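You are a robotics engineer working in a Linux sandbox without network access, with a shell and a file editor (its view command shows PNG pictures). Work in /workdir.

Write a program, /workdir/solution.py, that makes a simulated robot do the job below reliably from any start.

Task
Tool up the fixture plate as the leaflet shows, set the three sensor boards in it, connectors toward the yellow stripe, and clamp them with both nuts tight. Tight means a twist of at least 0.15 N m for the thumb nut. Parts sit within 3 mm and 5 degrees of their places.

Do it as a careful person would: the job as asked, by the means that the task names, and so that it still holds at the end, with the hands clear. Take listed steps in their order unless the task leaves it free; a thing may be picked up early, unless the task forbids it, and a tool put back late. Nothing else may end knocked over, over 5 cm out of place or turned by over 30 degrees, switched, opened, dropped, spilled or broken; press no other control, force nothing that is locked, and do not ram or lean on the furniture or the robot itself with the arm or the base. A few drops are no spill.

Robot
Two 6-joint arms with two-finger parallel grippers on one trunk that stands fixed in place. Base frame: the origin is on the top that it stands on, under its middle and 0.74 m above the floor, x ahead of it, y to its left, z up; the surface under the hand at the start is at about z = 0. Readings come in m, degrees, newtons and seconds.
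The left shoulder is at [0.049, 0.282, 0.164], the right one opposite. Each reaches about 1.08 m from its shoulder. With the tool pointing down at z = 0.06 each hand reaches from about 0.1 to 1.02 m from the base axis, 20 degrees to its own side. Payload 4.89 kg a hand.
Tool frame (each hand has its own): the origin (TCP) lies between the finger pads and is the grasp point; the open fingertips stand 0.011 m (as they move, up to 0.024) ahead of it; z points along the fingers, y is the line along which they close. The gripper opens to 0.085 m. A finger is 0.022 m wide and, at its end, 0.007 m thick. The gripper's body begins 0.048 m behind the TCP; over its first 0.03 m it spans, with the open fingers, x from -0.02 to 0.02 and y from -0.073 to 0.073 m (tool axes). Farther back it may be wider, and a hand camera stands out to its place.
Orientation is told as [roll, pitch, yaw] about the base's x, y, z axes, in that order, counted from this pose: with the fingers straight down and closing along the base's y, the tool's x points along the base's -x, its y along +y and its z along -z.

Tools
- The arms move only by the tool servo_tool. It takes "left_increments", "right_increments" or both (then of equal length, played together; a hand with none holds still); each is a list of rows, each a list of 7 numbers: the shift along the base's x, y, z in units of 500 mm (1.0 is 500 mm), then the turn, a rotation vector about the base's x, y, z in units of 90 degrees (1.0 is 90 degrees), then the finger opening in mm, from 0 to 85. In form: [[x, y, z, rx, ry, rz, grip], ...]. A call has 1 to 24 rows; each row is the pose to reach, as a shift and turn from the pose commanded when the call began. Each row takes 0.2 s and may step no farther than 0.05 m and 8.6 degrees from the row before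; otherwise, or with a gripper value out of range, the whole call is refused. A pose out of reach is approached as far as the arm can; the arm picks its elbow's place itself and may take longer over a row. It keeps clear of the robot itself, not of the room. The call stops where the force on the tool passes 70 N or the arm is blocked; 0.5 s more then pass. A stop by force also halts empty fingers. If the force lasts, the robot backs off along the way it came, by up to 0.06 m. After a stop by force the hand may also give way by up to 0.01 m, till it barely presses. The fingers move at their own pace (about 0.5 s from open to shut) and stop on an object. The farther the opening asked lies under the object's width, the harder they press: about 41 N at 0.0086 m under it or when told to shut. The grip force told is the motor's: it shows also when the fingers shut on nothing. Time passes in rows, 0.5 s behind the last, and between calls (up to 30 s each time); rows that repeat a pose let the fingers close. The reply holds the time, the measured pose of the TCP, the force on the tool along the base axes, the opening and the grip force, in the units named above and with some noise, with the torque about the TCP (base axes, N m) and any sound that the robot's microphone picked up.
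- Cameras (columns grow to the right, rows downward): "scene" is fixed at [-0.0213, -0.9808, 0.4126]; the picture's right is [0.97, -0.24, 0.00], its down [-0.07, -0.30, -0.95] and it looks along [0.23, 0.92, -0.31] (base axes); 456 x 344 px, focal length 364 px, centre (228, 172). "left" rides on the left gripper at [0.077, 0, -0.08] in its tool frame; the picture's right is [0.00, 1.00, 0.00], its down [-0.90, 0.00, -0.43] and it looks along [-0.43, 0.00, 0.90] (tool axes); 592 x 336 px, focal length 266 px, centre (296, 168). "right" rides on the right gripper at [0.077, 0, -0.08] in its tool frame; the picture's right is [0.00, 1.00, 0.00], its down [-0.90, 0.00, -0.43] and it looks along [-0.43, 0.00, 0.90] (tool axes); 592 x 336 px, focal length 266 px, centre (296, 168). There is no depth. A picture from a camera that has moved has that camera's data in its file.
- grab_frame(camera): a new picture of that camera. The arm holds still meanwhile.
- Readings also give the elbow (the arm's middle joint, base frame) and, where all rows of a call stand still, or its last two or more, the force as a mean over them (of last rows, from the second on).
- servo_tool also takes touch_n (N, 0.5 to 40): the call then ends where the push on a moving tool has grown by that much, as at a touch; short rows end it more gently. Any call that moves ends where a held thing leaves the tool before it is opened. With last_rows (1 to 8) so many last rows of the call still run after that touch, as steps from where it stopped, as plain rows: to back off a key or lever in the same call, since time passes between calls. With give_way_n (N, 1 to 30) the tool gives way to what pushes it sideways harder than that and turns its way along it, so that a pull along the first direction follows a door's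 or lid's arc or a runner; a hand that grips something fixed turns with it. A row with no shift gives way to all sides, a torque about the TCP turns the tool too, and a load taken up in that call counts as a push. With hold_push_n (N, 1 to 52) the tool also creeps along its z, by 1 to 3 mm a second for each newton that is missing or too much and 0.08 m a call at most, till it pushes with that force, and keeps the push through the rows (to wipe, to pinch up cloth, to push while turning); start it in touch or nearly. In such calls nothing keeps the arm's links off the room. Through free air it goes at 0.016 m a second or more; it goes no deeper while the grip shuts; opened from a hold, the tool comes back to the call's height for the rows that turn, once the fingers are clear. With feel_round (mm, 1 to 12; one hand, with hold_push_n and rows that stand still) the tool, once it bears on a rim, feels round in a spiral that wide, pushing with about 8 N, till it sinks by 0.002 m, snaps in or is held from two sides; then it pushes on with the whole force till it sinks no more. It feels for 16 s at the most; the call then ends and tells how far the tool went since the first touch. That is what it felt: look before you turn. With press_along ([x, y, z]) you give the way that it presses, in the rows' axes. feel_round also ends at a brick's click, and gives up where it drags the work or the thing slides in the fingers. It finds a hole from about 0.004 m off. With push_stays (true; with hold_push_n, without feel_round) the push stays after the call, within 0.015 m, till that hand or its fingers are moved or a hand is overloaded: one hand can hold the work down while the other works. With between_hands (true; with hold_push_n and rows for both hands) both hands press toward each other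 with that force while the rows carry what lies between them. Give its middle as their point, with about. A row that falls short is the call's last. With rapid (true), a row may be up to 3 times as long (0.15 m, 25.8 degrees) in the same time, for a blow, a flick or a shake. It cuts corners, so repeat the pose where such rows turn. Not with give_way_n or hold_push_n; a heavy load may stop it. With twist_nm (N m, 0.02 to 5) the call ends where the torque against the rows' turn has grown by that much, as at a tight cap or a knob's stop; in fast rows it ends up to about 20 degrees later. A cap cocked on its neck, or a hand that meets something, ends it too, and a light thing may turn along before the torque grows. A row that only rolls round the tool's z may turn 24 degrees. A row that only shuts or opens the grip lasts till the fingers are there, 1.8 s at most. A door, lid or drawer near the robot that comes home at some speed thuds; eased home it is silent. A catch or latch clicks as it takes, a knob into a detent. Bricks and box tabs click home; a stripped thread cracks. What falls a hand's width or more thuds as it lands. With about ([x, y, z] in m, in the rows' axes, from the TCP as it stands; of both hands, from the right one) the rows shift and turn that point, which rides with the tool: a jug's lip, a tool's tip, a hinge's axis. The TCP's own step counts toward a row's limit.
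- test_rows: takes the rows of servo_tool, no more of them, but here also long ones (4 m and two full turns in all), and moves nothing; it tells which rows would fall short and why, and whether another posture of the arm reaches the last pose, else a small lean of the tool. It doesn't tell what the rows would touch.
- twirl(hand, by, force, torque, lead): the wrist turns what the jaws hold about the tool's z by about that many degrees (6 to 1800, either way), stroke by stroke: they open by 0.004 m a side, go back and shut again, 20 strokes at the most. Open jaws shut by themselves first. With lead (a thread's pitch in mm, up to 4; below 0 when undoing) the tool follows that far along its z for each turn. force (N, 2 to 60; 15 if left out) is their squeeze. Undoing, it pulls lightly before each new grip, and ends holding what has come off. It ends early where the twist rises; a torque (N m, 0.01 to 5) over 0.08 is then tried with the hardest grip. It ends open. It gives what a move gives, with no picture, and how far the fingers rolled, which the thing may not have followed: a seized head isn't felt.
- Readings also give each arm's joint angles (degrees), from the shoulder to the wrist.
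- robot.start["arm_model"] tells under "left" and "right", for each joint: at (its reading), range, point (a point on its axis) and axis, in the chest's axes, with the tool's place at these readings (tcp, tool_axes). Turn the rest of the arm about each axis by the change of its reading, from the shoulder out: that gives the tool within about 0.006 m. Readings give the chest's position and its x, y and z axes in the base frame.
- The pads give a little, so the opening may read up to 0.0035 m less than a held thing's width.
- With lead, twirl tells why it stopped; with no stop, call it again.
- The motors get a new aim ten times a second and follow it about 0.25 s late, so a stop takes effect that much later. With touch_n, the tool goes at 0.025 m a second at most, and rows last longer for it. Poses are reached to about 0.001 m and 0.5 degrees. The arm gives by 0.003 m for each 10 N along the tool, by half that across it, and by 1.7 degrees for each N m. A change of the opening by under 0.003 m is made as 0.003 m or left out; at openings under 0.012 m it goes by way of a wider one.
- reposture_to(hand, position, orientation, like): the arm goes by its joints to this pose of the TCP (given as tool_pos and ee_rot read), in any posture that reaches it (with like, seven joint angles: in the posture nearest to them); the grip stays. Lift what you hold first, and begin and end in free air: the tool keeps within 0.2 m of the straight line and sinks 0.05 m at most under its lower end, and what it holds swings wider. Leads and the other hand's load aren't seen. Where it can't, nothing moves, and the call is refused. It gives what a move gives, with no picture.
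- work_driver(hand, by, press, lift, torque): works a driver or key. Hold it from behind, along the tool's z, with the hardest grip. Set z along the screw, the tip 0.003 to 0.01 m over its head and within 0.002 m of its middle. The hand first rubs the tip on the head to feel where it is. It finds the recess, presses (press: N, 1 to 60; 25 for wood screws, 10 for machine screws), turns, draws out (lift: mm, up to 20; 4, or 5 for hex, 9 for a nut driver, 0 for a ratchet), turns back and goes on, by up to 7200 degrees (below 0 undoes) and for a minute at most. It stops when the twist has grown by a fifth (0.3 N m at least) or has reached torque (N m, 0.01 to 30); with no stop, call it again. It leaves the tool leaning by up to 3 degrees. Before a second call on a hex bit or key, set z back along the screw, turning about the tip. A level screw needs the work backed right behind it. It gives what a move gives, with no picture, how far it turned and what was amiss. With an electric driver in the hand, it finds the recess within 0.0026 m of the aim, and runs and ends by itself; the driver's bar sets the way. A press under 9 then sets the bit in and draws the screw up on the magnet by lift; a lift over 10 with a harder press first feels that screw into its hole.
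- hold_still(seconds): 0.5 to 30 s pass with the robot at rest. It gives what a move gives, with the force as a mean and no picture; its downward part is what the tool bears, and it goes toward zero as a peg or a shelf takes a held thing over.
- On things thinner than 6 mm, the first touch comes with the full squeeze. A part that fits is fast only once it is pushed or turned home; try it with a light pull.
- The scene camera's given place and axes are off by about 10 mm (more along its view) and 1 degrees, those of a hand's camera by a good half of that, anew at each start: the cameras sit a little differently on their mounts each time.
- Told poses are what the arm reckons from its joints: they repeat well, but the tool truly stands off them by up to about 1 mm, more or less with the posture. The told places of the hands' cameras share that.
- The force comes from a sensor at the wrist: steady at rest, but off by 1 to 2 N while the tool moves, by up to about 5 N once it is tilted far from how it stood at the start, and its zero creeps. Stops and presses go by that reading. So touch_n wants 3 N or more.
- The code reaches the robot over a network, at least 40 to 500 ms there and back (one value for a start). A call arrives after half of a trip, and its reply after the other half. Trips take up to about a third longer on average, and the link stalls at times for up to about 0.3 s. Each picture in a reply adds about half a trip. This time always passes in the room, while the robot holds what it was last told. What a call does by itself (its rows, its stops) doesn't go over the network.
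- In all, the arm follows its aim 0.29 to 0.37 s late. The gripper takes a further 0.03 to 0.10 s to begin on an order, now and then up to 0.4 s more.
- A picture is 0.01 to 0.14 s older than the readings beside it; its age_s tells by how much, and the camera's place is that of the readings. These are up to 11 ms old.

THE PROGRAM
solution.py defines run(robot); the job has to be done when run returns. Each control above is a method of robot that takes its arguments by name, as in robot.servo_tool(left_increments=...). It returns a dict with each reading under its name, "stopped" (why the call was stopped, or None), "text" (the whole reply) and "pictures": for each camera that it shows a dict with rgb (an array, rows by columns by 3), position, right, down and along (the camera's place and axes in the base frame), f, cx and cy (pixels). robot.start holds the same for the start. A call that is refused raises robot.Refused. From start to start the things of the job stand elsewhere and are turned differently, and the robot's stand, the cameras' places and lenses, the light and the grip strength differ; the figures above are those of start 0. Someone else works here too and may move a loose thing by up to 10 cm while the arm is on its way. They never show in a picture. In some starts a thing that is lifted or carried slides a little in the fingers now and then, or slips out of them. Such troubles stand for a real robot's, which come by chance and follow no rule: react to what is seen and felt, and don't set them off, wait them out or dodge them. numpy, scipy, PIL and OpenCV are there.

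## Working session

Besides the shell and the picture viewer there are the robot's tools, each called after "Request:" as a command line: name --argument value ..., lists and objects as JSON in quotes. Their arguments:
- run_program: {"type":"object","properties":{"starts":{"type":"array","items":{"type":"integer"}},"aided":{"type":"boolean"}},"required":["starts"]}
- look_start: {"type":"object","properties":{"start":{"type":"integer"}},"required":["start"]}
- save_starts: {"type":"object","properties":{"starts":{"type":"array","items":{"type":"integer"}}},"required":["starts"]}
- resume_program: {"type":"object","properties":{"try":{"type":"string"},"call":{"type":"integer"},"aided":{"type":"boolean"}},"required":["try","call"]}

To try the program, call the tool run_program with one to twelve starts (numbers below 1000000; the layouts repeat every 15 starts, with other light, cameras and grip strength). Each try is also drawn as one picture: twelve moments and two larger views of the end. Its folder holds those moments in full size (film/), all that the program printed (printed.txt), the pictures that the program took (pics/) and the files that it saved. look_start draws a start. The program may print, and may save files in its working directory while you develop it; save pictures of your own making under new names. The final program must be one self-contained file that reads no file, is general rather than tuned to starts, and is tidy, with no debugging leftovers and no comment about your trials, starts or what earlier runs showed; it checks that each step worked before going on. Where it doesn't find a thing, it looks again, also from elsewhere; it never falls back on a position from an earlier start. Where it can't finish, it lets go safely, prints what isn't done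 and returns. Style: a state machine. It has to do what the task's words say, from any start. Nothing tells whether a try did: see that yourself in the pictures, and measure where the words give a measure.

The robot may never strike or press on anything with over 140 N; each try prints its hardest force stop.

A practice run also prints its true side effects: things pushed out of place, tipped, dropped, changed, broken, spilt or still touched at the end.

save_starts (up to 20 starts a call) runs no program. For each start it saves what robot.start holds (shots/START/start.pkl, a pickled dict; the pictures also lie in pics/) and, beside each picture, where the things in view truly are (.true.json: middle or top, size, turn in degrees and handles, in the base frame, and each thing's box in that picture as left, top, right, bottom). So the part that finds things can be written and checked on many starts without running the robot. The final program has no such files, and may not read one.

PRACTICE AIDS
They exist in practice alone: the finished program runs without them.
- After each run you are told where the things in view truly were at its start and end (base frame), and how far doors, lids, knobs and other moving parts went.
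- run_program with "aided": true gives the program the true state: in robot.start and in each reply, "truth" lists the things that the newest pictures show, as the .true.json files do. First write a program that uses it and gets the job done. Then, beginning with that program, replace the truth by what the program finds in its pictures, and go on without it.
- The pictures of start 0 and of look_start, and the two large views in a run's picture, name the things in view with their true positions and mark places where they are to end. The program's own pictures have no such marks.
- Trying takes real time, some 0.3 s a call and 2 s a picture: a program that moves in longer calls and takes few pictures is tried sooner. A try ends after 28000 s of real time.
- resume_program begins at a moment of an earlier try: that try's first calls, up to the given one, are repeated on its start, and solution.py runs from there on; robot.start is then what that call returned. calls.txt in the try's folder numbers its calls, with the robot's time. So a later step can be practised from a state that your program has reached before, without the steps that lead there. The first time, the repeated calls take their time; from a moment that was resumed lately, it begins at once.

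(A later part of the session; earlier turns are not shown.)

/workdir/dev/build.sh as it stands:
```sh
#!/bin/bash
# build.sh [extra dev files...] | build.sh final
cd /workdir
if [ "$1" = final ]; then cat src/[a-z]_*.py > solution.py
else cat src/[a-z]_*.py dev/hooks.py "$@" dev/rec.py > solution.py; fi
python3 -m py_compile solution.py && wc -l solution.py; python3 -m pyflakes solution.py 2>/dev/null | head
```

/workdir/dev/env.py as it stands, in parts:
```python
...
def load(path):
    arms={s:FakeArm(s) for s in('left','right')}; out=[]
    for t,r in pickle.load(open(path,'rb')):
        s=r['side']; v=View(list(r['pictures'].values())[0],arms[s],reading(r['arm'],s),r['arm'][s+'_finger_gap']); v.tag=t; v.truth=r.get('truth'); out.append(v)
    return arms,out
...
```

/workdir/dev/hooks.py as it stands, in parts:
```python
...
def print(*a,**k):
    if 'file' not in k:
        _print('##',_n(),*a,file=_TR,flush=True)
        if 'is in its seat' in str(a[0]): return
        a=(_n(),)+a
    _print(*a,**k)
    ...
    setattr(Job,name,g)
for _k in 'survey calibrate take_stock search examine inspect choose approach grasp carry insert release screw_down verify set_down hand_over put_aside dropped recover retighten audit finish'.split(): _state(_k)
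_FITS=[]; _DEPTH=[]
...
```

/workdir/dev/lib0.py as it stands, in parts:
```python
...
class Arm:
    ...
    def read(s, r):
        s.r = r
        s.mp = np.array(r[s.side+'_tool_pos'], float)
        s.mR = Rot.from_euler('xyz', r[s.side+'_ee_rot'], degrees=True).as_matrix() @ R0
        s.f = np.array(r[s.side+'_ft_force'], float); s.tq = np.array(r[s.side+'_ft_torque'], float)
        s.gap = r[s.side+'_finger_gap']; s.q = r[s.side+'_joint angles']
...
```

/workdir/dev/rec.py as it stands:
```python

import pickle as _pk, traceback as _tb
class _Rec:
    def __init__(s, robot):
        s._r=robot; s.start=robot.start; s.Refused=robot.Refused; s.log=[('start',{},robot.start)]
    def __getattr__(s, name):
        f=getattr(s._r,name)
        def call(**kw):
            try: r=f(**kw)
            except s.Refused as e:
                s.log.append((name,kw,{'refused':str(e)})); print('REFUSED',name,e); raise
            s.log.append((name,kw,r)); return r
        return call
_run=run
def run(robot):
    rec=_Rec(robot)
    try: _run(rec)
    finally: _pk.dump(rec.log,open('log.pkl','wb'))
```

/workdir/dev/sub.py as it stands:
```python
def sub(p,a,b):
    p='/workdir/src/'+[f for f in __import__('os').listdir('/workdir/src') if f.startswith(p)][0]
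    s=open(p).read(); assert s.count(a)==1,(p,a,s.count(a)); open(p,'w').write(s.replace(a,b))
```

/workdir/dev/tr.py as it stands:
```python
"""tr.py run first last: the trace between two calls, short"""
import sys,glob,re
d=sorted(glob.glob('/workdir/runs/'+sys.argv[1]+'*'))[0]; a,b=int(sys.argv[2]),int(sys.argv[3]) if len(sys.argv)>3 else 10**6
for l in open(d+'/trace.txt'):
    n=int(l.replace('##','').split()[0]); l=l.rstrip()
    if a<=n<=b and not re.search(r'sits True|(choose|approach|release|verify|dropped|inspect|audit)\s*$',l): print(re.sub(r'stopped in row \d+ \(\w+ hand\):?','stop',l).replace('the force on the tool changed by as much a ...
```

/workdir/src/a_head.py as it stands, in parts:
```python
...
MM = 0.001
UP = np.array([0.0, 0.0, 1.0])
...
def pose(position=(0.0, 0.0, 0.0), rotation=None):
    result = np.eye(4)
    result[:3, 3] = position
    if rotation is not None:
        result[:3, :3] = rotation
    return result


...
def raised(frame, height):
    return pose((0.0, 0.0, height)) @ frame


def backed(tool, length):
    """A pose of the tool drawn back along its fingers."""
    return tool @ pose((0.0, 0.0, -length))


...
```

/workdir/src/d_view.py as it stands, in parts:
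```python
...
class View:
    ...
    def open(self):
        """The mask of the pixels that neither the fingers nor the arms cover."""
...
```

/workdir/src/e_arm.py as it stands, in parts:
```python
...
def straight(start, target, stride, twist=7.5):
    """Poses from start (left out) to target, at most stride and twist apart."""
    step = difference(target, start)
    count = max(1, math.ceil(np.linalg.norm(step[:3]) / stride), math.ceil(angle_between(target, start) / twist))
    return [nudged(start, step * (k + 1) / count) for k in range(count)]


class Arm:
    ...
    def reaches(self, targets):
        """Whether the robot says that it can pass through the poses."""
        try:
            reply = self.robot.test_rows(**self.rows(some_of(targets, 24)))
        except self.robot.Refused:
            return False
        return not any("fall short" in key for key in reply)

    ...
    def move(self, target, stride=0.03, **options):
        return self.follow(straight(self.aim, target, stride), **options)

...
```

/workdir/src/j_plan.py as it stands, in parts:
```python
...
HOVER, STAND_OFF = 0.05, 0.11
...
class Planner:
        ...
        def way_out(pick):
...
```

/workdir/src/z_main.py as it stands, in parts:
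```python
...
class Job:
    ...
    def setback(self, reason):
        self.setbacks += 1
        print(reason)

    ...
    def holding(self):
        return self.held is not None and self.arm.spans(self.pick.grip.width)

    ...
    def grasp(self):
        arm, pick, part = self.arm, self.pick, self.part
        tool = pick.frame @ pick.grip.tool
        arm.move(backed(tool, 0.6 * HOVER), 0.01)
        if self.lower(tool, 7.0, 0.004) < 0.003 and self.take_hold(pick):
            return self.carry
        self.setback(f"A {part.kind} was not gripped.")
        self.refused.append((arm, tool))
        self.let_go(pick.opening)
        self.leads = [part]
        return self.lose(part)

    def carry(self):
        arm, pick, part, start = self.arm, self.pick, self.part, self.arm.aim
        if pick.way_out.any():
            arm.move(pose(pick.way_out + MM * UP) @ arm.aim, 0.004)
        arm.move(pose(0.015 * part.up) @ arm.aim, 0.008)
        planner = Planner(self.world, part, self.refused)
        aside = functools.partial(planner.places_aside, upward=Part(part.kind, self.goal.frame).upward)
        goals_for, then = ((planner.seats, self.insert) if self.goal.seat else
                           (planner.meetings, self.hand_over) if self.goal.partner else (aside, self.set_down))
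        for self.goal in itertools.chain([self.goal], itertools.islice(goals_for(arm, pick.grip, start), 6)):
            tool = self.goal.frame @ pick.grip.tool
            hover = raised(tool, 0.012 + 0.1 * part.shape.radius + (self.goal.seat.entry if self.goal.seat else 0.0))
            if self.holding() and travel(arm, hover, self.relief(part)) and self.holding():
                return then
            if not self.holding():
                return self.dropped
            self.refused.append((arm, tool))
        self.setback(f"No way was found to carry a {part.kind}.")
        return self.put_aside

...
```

```bash
cd /workdir; grep -h "twist True\|twist False" runs/043_*/trace.txt | sed 's/the twist at the wrist rose to the torque asked for/stop/' | cut -c1-170; python3 dev/tr.py 043_start51 355 615 | cut -c1-200; python3 dev/tr.py 043_start48 295 366 | cut -c1-200
```

```text
638     twist True 229.0 stop grip 35.2 -1 -1 14 10 6 13 11 15 15 26 25 31 32 32 37 -1
705     twist True 229.0 stop grip 35.3 3 2 12 16 19 16 25 23 28 31 31 34 40 3
718     twist True 1.0 stop grip 35.3 5 0 20 31 45 4
728     twist True 0.0 stop grip 35.2 3 -1 34 43 4
480     twist True 181.0 stop grip 23.3 0 0 12 8 6 2 12 14 16 17 22 23 27 28 19 22 17 15 10 9 6 6 17 24 27 22 17 18 6 9 9 2 11 21 26 24 19 20 15 14 1
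548     twist True 181.0 stop grip 23.3 0 1 9 6 7 12 15 15 17 18 20 28 25 23 20 17 15 13 10 6 7 18 26 23 20 18 14 14 5 5 2 12 20 28 23 20 20 16 10 9 1
596     twist True 20.0 stop grip 23.2 1 9 18 14 8 10 6 10 18 25 21 22 15 17 10 11 7 1 13 25 24 25 21 17 16 12 9 6 10 19 24 21 20 19 18 11 10 7 2 16 2
643     twist True 0.0 stop grip 23.5 2 3 15 9 10 0 12 22 24 25 23 19 15 11 11 7 7 19 25 25 23 19 16 15 12 8 4 14 23 30 21 22 16 15 14 11 6 7 17 26 2
566     twist True 226.0 stop grip 21.4 0 -4 11 17 17 20 22 24 24 25 19 21 17 13 12 8 3 13 18 27 21 17 17 15 11 10 7 2 15 19 23 21 20 17 15 12 5 7 9 17 2
661     twist True 226.0 stop grip 21.4 -1 0 16 13 8 6 7 2 14 17 17 21 22 28 22 19 19 15 10 10 7 1 15 22 26 22 19 16 16 13 9 5 9 18 22 25 22 18 16 11 -3
709     twist True 1.0 stop grip 21.4 -1 0 1 15 19 26 14 18 15 12 10 7 0 10 20 22 22 19 18 11 6 8 6 0 16 23 23 17 18 16 15 10 6 3 11 18 25 20 17 16 -1
756     twist True 0.0 stop grip 21.3 0 -7 7 18 28 24 16 15 16 14 11 6 1 14 21 24 22 17 17 13 9 10 4 11 21 26 22 20 15 15 12 9 7 2 17 25 24 21 21 16 0
454     twist True 181.0 stop grip 21.5 -3 -3 2 13 12 15 20 21 24 25 29 27 24 18 19 13 12 8 6 11 19 26 24 18 20 15 14 10 7 2 14 21 28 23 20 19 15 13 11 8 -1
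522     twist True 181.0 stop grip 21.4 2 2 11 3 14 15 16 20 23 23 27 30 35 24 22 21 19 15 14 10 7 20 32 29 21 23 19 17 13 11 7 15 23 35 25 15 19 16 17 14 1
570     twist True 8.0 stop grip 21.5 2 -1 15 9 7 15 25 32 25 23 21 17 16 13 10 7 22 25 26 23 21 18 13 13 12 6 18 27 28 25 23 19 18 16 12 11 10 23 30 28 1
617     twist True 0.0 stop grip 21.5 3 -2 18 16 13 8 15 24 32 29 23 22 20 16 12 11 6 19 28 28 22 21 19 17 16 14 9 12 22 31 27 23 21 18 17 13 10 7 20 28 1
436     twist True 228.0 stop grip 29.3 4 9 16 18 17 29 27 31 29 25 23 20 14 13 4 13 21 31 30 28 25 14 18 15 9 5 18 25 30 33 29 25 18 19 15 9 10 23 32 33 3
499     twist True 254.0 stop grip 29.5 3 9 18 21 24 19 18 15 9 7 18 23 30 28 30 34 30 27 24 19 19 13 9 11 20 30 34 27 25 23 20 16 14 3 14 26 32 30 27 23 4
547     twist True 16.0 stop grip 29.4 3 -1 21 16 5 9 12 22 32 27 25 27 21 5 13 9 6 16 27 36 29 29 20 20 6 13 8 11 21 27 33 25 28 20 19 14 11 7 15 27 2
561     twist True 8.0 stop grip 29.1 2 -4 10 6 18 29 37 2
694     twist True 182.0 stop grip 26.6 0 0 14 10 8 9 13 18 20 23 26 27 35 0
762     twist True 209.0 stop grip 26.3 1 2 11 14 14 16 18 20 17 11 12 7 3 16 28 26 27 32 33 31 26 22 20 15 9 6 16 24 32 30 26 23 20 20 15 13 5 17 22 30 0
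779     twist True 0.0 stop grip 26.3 1 3 17 12 13 10 21 29 38 1
825     twist True 1.0 stop grip 26.3 1 -3 23 32 30 29 24 22 12 12 10 5 18 26 33 27 29 24 20 17 15 11 14 24 34 29 31 23 21 16 17 12 5 16 20 29 27 26 24 18 1
356 carry  gap 18.2 F [0.8 0.1 0.6]
357     measure_held sup 0.72 n 20 [-0.1 0.0 0.1|0.0 -0.1 0.0]
357     plate_offset sup 0.89 n 47 [-0.3 -0.2 0.0|0.0 0.0 0.1]
359     lower [0.0 0.3 0.3|0.3 -0.0 0.3] [0.6 0.5 0.8] stop
359 insert  gap 18.2 F [0.6 0.5 0.8] stop 
## 362 A sleeve is in its seat.
362 choose 1.4s sleeve (165.5 -458.6 0.0|y0.0 t0.0) right w18 o27 lean44 c74+7 -> ASIDE (160.0 -100.0 -0.5|y90.0 t0.0)
364     measure_loose 1 views sup 0.93 n 51 [-0.5 0.3 0.0|0.0 0.0 -0.0]
366     lower [0.4 0.3 -0.4|0.2 0.1 -0.1] [1.8 0.5 0.5]
367 grasp  gap 18.2 F [1.8 0.5 0.6]
## 375 No way was found to carry a sleeve.
375 carry 1.9s gap 18.2 F [1.9 0.7 0.4] right hand out of reach, approached as far as the arm can
392 put_aside 3.7s
## 392 A sleeve is set down to be taken again.
393     lower [-0.3 -0.4 -1.0|-0.0 0.0 0.0] [1.7 0.5 1.1] stop
395 set_down  gap 27.7 F [1.3 0.5 0.8]
411     sightings 5 views 31/0.81 (164.4 -458.3 0.0|y-0.3 t1.1) | 13/0.43 (174.1 -458.5 9.7|y-0.5 t87.7) | 13/0.44 (157.5 -452.2 10.2|y135.1 t91.2) | 11/0.41 (171.1 -452.1 7.7|y44.1 t88.3)
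411     measure_loose 5 views sup 0.88 n 203 [-0.0 0.1 0.1|0.0 0.0 -0.0]
411 examine 4.7s sleeve(164.4 -458.5 -0.4|y110.9 t0.0)
411 choose 1.8s sleeve (164.4 -458.5 -0.4|y110.9 t0.0) right w18 o27 lean45 c83+12 -> ASIDE (280.0 170.0 -0.5|y90.0 t0.0)
416     measure_loose 1 views sup 0.91 n 49 [-0.1 0.1 0.0|0.0 -0.0 -0.0]
418     lower [0.2 0.0 -0.2|0.1 -0.0 0.2] [2.1 0.3 0.5]
419 grasp  gap 18.2 F [1.8 0.3 1.1]
## 476 No way was found to carry a sleeve.
476 carry 3.8s gap 18.2 F [1.8 0.3 0.4]
556 put_aside 5.2s
## 556 A sleeve is set down to be taken again.
557     lower [0.1 -0.3 -1.3|-0.0 0.0 -0.0] [2.  0.2 2.4] stop
559 set_down  gap 28.1 F [1.4 0.4 0.4]
587     sightings 5 views 31/0.81 (164.3 -458.2 0.5|y-0.4 t0.9) | 12/0.43 (171.2 -451.1 10.4|y44.9 t87.6) | 12/0.42 (173.9 -458.2 9.9|y1.3 t88.2) | 11/0.40 (163.0 -448.8 10.2|y95.4 t90.0)
587     measure_loose 5 views sup 0.86 n 195 [0.0 0.1 0.1|-0.0 0.0 -0.0]
587 examine 5.5s sleeve(164.3 -458.1 -0.4|y-169.8 t0.0)
587 choose 1.7s sleeve (164.3 -458.1 -0.4|y-169.8 t0.0) right w18 o27 lean30 c91+7 -> ASIDE (160.0 -100.0 -0.5|y90.0 t0.0)
590     measure_loose 1 views sup 0.86 n 48 [-0.6 0.1 0.0|-0.0 0.0 0.0]
592     lower [-0.1 -0.6 0.5|-0.0 -0.1 0.0] [1.7 0.6 1. ]
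593 grasp  gap 17.2 F [1.9 0.6 1.2]
597 carry  gap 17.2 F [2.  0.2 0.4]
## 597 A sleeve is set down to be taken again.
598     lower [-0.2 -0.2 0.8|-0.1 0.2 -0.1] [1.8 0.4 0.7] stop
600 set_down  gap 27.7 F [2.2 0.2 0.1]
613     sightings 5 views 32/0.85 (159.9 -100.2 0.6|y-3.3 t0.6) | 13/0.43 (160.0 -91.1 8.6|y88.6 t86.1) | 12/0.43 (150.4 -99.2 10.2|y164.8 t90.2) | 12/0.44 (169.3 -101.0 9.4|y-2.3 t88.9)
613     measure_loose 5 views sup 0.82 n 189 [0.0 0.1 0.1|-0.0 0.0 -0.0]
613 examine 3.9s sleeve(159.9 -100.1 -0.3|y-152.2 t0.0)
613 choose  sleeve (159.9 -100.1 -0.3|y-152.2 t0.0) right w18 o27 lean0 c2+10 -> SEAT (304.3 47.0 42.0|y-89.9 t0.0)
615     measure_loose 1 views sup 0.91 n 48 [-0.1 -0.4 0.0|-0.0 -0.0 -0.0]
## 306 The right hand did not get to a block.
306 choose 1.5s block (200.1 415.9 0.0|y-21.0 t0.0) right w60 o69 lean15 c22+4 -> ASIDE (360.0 280.0 0.0|y-30.0 t0.0)
312     measure_loose 1 views sup 0.89 n 99 [-0.4 -0.5 -0.1|-0.0 -0.0 -0.2]
314     lower [0.3 -0.2 -0.4|0.1 -0.0 0.1] [0.6 0.4 0.8]
315 grasp  gap 60.0 F [0.2 0.2 0.2]
317 carry 1.1s gap 0.0 F [0.4 0.2 0.9] stop the held thing left the tool
## 317 A block slipped out of the fingers.
340     sightings 4 views 82/0.76 (214.0 410.5 2.0|y-29.5 t6.3) | 34/0.56 (217.7 429.3 36.2|y61.9 t93.3) | 32/0.55 (203.5 404.8 33.8|y-121.3 t93.2)
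340 search 6.8s block(214.0 410.5 2.0|y-29.5 t6.3) block(217.7 429.3 36.2|y61.9 t93.3) block(203.5 404.8 33.8|y-121.3 t93.2)
364     sightings 5 views 85/0.77 (215.4 412.0 -0.5|y-30.0 t1.0) | 76/0.83 (216.0 411.4 21.0|y140.0 t177.3) | 57/0.67 (216.1 411.4 21.2|y-41.8 t177.2) | 50/0.54 (208.6 416.0 12.9|y150.2 t90.0)
364     measure_loose 5 views sup 0.88 n 463 [0.1 0.0 -0.0|0.0 0.0 -0.0]
364 examine 9.4s block(215.7 411.8 -0.1|y-29.9 t0.1)
```

View /workdir/runs/043_start50/film.png

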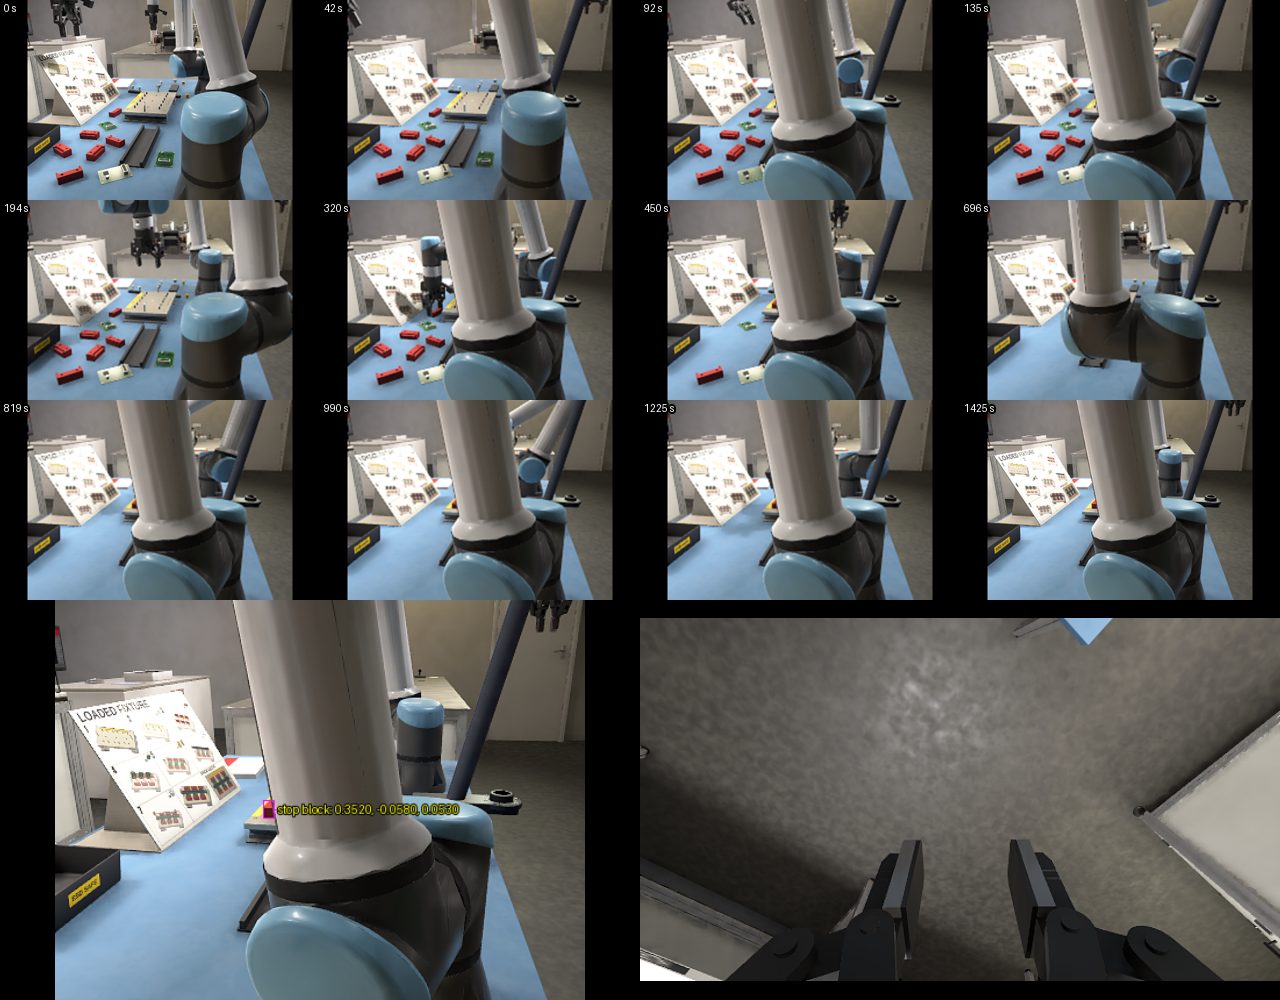

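```bash
cd /workdir; python3 - <<'E'
import pickle,glob,numpy as np,cv2
ims=[]
for s in range(46,52):
    log=pickle.load(open(f'runs/043_start{s}/log.pkl','rb'))
    r=[x for x in log if x[0]=='grab_frame'][-1][2]
    im=np.array(list(r['pictures'].values())[0]['rgb'])[:,::1].copy(); cv2.putText(im,str(s),(5,20),0,0.7,(255,255,0),2); ims.append(im)
cv2.imwrite('pics/last.png',np.vstack([np.hstack(ims[k:k+2]) for k in (0,2,4)])[...,::-1])
log=pickle.load(open('runs/043_start51/log.pkl','rb'))
for i in list(range(366,378))+list(range(419,424))+[593,594,595,596]:
    n,kw,r=log[i]
    if n=='test_rows': print(i,n,len(kw['right_increments']),str({k:v for k,v in r.items() if k not in('text','pictures','stopped')})[:330])
    elif n=='servo_tool': print(i,n,len(kw['right_increments']),r['right_tool_pos'],r['right_ee_rot'],r['right_joint angles'],[ (k,v) for k,v in r.items() if 'reach' in k])
E
```

```text
366 servo_tool 1 [0.1842, -0.458, 0.028] [0.3, 45.1, 0.1] [-34.2, -4.0, 0.0, 150.0, 106.3, 113.3, -25.7] []
367 servo_tool 2 [0.1844, -0.458, 0.0393] [0.3, 45.1, 0.1] [-34.2, -6.4, 0.0, 149.2, 103.0, 113.3, -25.7] [('right hand out of reach, approached as far as the arm can', "row 2 (row 2: the arm would meet the robot's body; short by 0.004 m and 0.0 degrees)")]
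368 servo_tool 20 [0.1845, -0.458, 0.0393] [0.3, 45.1, 0.1] [-34.2, -6.4, 0.0, 149.2, 103.1, 113.3, -25.7] [('right hand out of reach, approached as far as the arm can', "row 1 (row 1: the arm would meet the robot's body; short by 0.015 m and 0.0 degrees)")]
369 servo_tool 17 [0.1845, -0.458, 0.0393] [0.3, 45.1, 0.1] [-34.2, -6.4, 0.0, 149.2, 103.1, 113.3, -25.7] [('right hand out of reach, approached as far as the arm can', "row 1 (row 1: the arm would meet the robot's body; short by 0.015 m and 0.0 degrees)")]
370 servo_tool 18 [0.1845, -0.458, 0.0393] [0.3, 45.1, 0.1] [-34.2, -6.4, 0.0, 149.2, 103.1, 113.3, -25.7] [('right hand out of reach, approached as far as the arm can', "row 1 (row 1: the arm would meet the robot's body; short by 0.015 m and 0.0 degrees)")]
371 servo_tool 16 [0.1845, -0.458, 0.0393] [0.3, 45.1, 0.1] [-34.2, -6.4, 0.0, 149.2, 103.1, 113.3, -25.7] [('right hand out of reach, approached as far as the arm can', "row 1 (row 1: the arm would meet the robot's body; short by 0.015 m and 0.0 degrees)")]
372 servo_tool 20 [0.1845, -0.458, 0.0393] [0.3, 45.1, 0.1] [-34.2, -6.4, 0.0, 149.2, 103.1, 113.3, -25.7] [('right hand out of reach, approached as far as the arm can', "row 1 (row 1: the arm would meet the robot's body; short by 0.015 m and 0.0 degrees)")]
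373 servo_tool 20 [0.1845, -0.458, 0.0393] [0.3, 45.1, 0.1] [-34.2, -6.4, 0.0, 149.2, 103.1, 113.3, -25.7] [('right hand out of reach, approached as far as the arm can', "row 1 (row 1: the arm would meet the robot's body; short by 0.015 m and 0.0 degrees)")]
374 servo_tool 20 [0.1844, -0.458, 0.0393] [0.3, 45.1, 0.1] [-34.2, -6.4, 0.0, 149.2, 103.1, 113.3, -25.7] [('right hand out of reach, approached as far as the arm can', "row 1 (row 1: the arm would meet the robot's body; short by 0.015 m and 0.0 degrees)")]
375 servo_tool 20 [0.1845, -0.458, 0.0393] [0.3, 45.1, 0.1] [-34.2, -6.4, 0.0, 149.2, 103.1, 113.3, -25.7] [('right hand out of reach, approached as far as the arm can', "row 1 (row 1: the arm would meet the robot's body; short by 0.015 m and 0.0 degrees)")]
376 servo_tool 20 [0.1845, -0.458, 0.0393] [0.3, 45.1, 0.1] [-34.2, -6.4, 0.0, 149.2, 103.1, 113.3, -25.7] [('right hand out of reach, approached as far as the arm can', "row 1 (row 1: the arm would meet the robot's body; short by 0.015 m and 0.0 degrees)")]
377 servo_tool 20 [0.1845, -0.458, 0.0393] [0.3, 45.1, 0.1] [-34.2, -6.4, 0.0, 149.2, 103.1, 113.3, -25.7] [('right hand out of reach, approached as far as the arm can', "row 1 (row 1: the arm would meet the robot's body; short by 0.015 m and 0.0 degrees)")]
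419 servo_tool 2 [0.1827, -0.4608, 0.0404] [0.1, 45.0, -8.8] [-39.6, -6.6, 0.0, 148.7, 101.4, 111.1, -22.9] []
420 test_rows 24 {'right hand would fall short': "row 1 (row 1: the arm would meet the robot's body; short by 0.015 m and 0.0 degrees; another posture of the arm reaches the last pose)"}
421 test_rows 24 {'right hand would fall short': "row 1 (row 1: the arm would meet the robot's body; short by 0.015 m and 0.0 degrees; another posture of the arm reaches the last pose)"}
422 test_rows 24 {'right hand would fall short': "row 1 (row 1: the arm would meet the robot's body; short by 0.015 m and 0.0 degrees; another posture of the arm reaches the last pose)"}
423 test_rows 24 {'right hand would fall short': "row 1 (row 1: the arm would meet the robot's body; short by 0.015 m and 0.0 degrees; another posture of the arm reaches the last pose)"}
593 servo_tool 2 [0.1774, -0.4634, 0.0443] [0.0, -29.8, 160.2] [-53.1, -26.3, 0.0, 155.5, 103.6, 105.9, 150.4] []
594 test_rows 24 {'every row is in reach': ''}
595 servo_tool 20 [0.2917, -0.2911, 0.1179] [-0.2, -30.1, -142.9] [11.1, -7.7, 0.0, 130.3, 95.0, 102.4, 157.2] []
596 servo_tool 18 [0.16, -0.0857, 0.0424] [-0.2, -30.1, -90.0] [60.9, 11.7, 0.0, 124.4, 109.3, 104.0, 154.2] []
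```

View /workdir/pics/last.png

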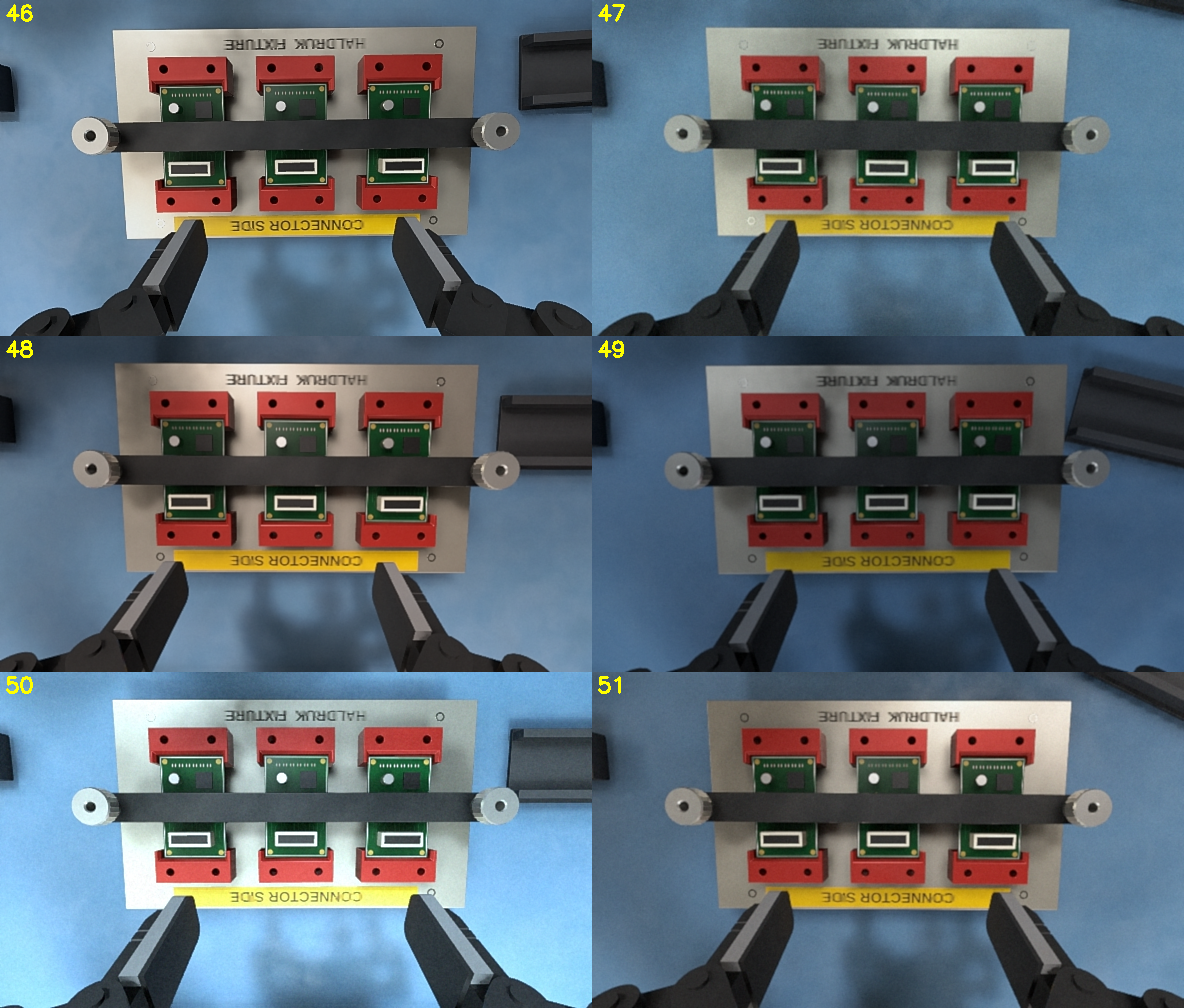

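```bash
cd /workdir; python3 - <<'E'
import pickle,glob,numpy as np,cv2
def show(run,rng):
    log=pickle.load(open(f'runs/{run}/log.pkl','rb'))
    for i in rng:
        n,kw,r=log[i]
        if n=='test_rows': print(i,n,str({k:v for k,v in r.items() if k not in('text','pictures','stopped')})[:230])
        elif n=='servo_tool':
            s='left' if 'left_increments' in kw else 'right'
            print(i,s,len(kw[s+'_increments']),r[s+'_tool_pos'],r[s+'_ee_rot'],r[s+'_finger_gap'],r[s+'_ft_force'],(r['stopped'] or '')[:70],[ v[:90] for k,v in r.items() if 'reach' in k],[v for k,v in r.items() if 'sound' in k])
show('043_start48',range(297,318)); show('043_start51',range(288,296))
E
python3 dev/tr.py 043_start48 290 306 | cut -c1-200
```

```text
297 left 1 [-0.28, 0.6797, 0.4203] [-0.1, 0.1, 140.0] 0.0363 [0.0, 0.8, -0.5]  [] []
298 test_rows {'right hand would fall short': 'row 24 (row 24: the arm would meet the other arm; short by 0.009 m and 0.0 degrees; no clear posture reaches the last pose from here; it does with the tool turned by [5.0, 14.0, 0.0] degrees about 
299 test_rows {'right hand would fall short': 'row 24 (row 24: the arm would meet the other arm; short by 0.007 m and 0.0 degrees; no clear posture reaches the last pose from here; it does with the tool turned by [5.0, 14.0, 0.0] degrees about 
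300 test_rows {'right hand would fall short': 'row 24 (row 24: the arm would meet the other arm; short by 0.009 m and 0.0 degrees; no clear posture reaches the last pose from here; it does with the tool turned by [5.0, 14.0, 0.0] degrees about 
301 test_rows {'right hand would fall short': 'row 24 (row 24: the arm would meet the other arm; short by 0.007 m and 0.0 degrees; no clear posture reaches the last pose from here; it does with the tool turned by [5.0, 14.0, 0.0] degrees about 
302 test_rows {'right hand would fall short': 'row 24 (row 24: the arm would meet the other arm; short by 0.009 m and 0.0 degrees; no clear posture reaches the last pose from here; it does with the tool turned by [5.0, 14.0, 0.0] degrees about 
303 test_rows {'right hand would fall short': 'row 24 (row 24: the arm would meet the other arm; short by 0.007 m and 0.0 degrees; no clear posture reaches the last pose from here; it does with the tool turned by [5.0, 14.0, 0.0] degrees about 
304 test_rows {'right hand would fall short': 'row 24 (row 24: the arm would meet the other arm; short by 0.009 m and 0.0 degrees; no clear posture reaches the last pose from here; it does with the tool turned by [5.0, 14.0, 0.0] degrees about 
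305 test_rows {'right hand would fall short': 'row 24 (row 24: the arm would meet the other arm; short by 0.007 m and 0.0 degrees; no clear posture reaches the last pose from here; it does with the tool turned by [5.0, 14.0, 0.0] degrees about 
306 right 20 [0.0918, -0.9445, 0.3926] [2.7, -2.2, -63.0] 0.0704 [0.1, 0.5, -0.2]  [] []
307 right 20 [0.5982, -0.732, 0.3642] [4.2, -6.3, 13.4] 0.0704 [0.0, 0.1, 0.1]  [] []
308 right 20 [0.6961, -0.0992, 0.3361] [3.5, -10.9, 90.0] 0.0704 [0.4, 0.5, 0.7]  [] []
309 right 20 [0.2204, 0.3676, 0.2824] [-0.1, -15.0, 158.9] 0.0704 [0.4, 0.0, -0.1]  [] []
310 right 7 [0.2207, 0.4081, 0.0717] [-0.1, -15.1, 158.9] 0.0704 [0.6, 0.6, 0.8]  [] []
312 right 3 [0.2152, 0.4097, 0.0525] [-0.1, -15.0, 158.9] 0.0704 [0.2, 0.1, 0.6]  [] []
313 right 8 [0.2081, 0.4121, 0.0231] [-0.1, -15.0, 158.9] 0.0704 [0.6, 0.4, 0.8]  [] []
314 right 1 [0.2083, 0.4121, 0.0234] [-0.1, -15.0, 158.9] 0.06 [0.2, 0.2, 0.2]  [] []
315 right 2 [0.2083, 0.4122, 0.0389] [-0.1, -15.0, 158.9] 0.06 [0.6, 0.3, -0.6]  [] []
316 right 14 [0.2652, 0.3859, 0.0689] [-0.2, -15.2, 157.1] 0.0 [0.4, 0.2, 0.9] stopped in row 5 (right hand): the held thing left the tool; the comma [] []
317 right 4 [0.2654, 0.3855, 0.0696] [-0.2, -15.1, 157.1] 0.0708 [0.6, 0.7, 0.2]  [] []
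289 right 2 [0.4377, -0.1463, 0.059] [-0.3, 15.0, -36.9] 0.0208 [0.6, 0.5, 0.9]  [] []
290 right 8 [0.432, -0.1418, 0.03] [-0.2, 15.0, -36.9] 0.0208 [0.8, 0.5, 0.4]  [] []
291 right 1 [0.4319, -0.1419, 0.0301] [0.2, 14.7, -36.8] 0.0109 [0.0, 0.4, 0.5]  [] []
292 right 3 [0.4409, -0.1418, 0.031] [0.2, 14.7, -36.8] 0.0109 [0.2, 0.2, 0.6]  [] []
293 right 2 [0.4402, -0.142, 0.0463] [0.2, 14.7, -36.8] 0.0109 [0.8, 0.6, 0.5]  [] []
294 right 17 [0.4698, 0.0918, 0.0471] [-0.2, 15.1, -15.2] 0.0 [0.6, 0.8, 0.7] stopped in row 17 (right hand): the held thing left the tool; the comm [] []
295 right 4 [0.4698, 0.0918, 0.0471] [-0.2, 15.1, -15.2] 0.0208 [0.7, 0.7, 0.9]  [] []
290     lower [-0.5 -1.1 -0.9|-0.3 0.0 -0.2] [-0.5 -3.2  1.1] stop
290 insert  gap 26.0 F [-0.5 -3.2  1.1] stop 
## 293 A block is in its seat.
293 choose  block (200.1 415.9 0.0|y-21.0 t0.0) right w60 o69 lean0 c68+54 -> SEAT (207.3 -172.1 42.0|y-0.2 t0.0)
## 306 The right hand did not get to a block.
306 choose 1.5s block (200.1 415.9 0.0|y-21.0 t0.0) right w60 o69 lean15 c22+4 -> ASIDE (360.0 280.0 0.0|y-30.0 t0.0)
```

```bash
cd /workdir; python3 - <<'E'
exec(open('/workdir/dev/sub.py').read())
sub('z','''        arm, pick, part, start = self.arm, self.pick, self.part, self.arm.aim
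        if pick.way_out.any():
            arm.move(pose(pick.way_out + MM * UP) @ arm.aim, 0.004)
        arm.move(pose(0.015 * part.up) @ arm.aim, 0.008)
        planner''','''        arm, pick, part, start = self.arm, self.pick, self.part, self.arm.aim
        planner''')
sub('z','''    def carry(self):
''','''    def lift(self):
        """Frees the part and lifts it. Where the arm cannot go straight up, it goes back the way it came."""
        arm = self.arm
        if self.pick.way_out.any():
            arm.move(pose(self.pick.way_out + MM * UP) @ arm.aim, 0.004)
        lifted = pose(0.015 * self.part.up) @ arm.aim
        if not arm.reaches(straight(arm.aim, raised(lifted, 0.03), 0.008)):
            lifted = backed(raised(arm.aim, 0.003), HOVER)
        arm.move(lifted, 0.008)
        return self.carry if self.holding() else self.dropped

    def carry(self):
''')
sub('z','''            return self.carry
        self.setback(f"A {part.kind} was not gripped.")''','''            return self.lift
        self.setback(f"A {part.kind} was not gripped.")''')
E
sed -i 's/approach grasp carry insert/approach grasp lift carry insert/' dev/hooks.py; sed -i 's/(choose|approach|release/(choose|lift|approach|release/' dev/tr.py; dev/build.sh
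```

```text
2700 solution.py
```

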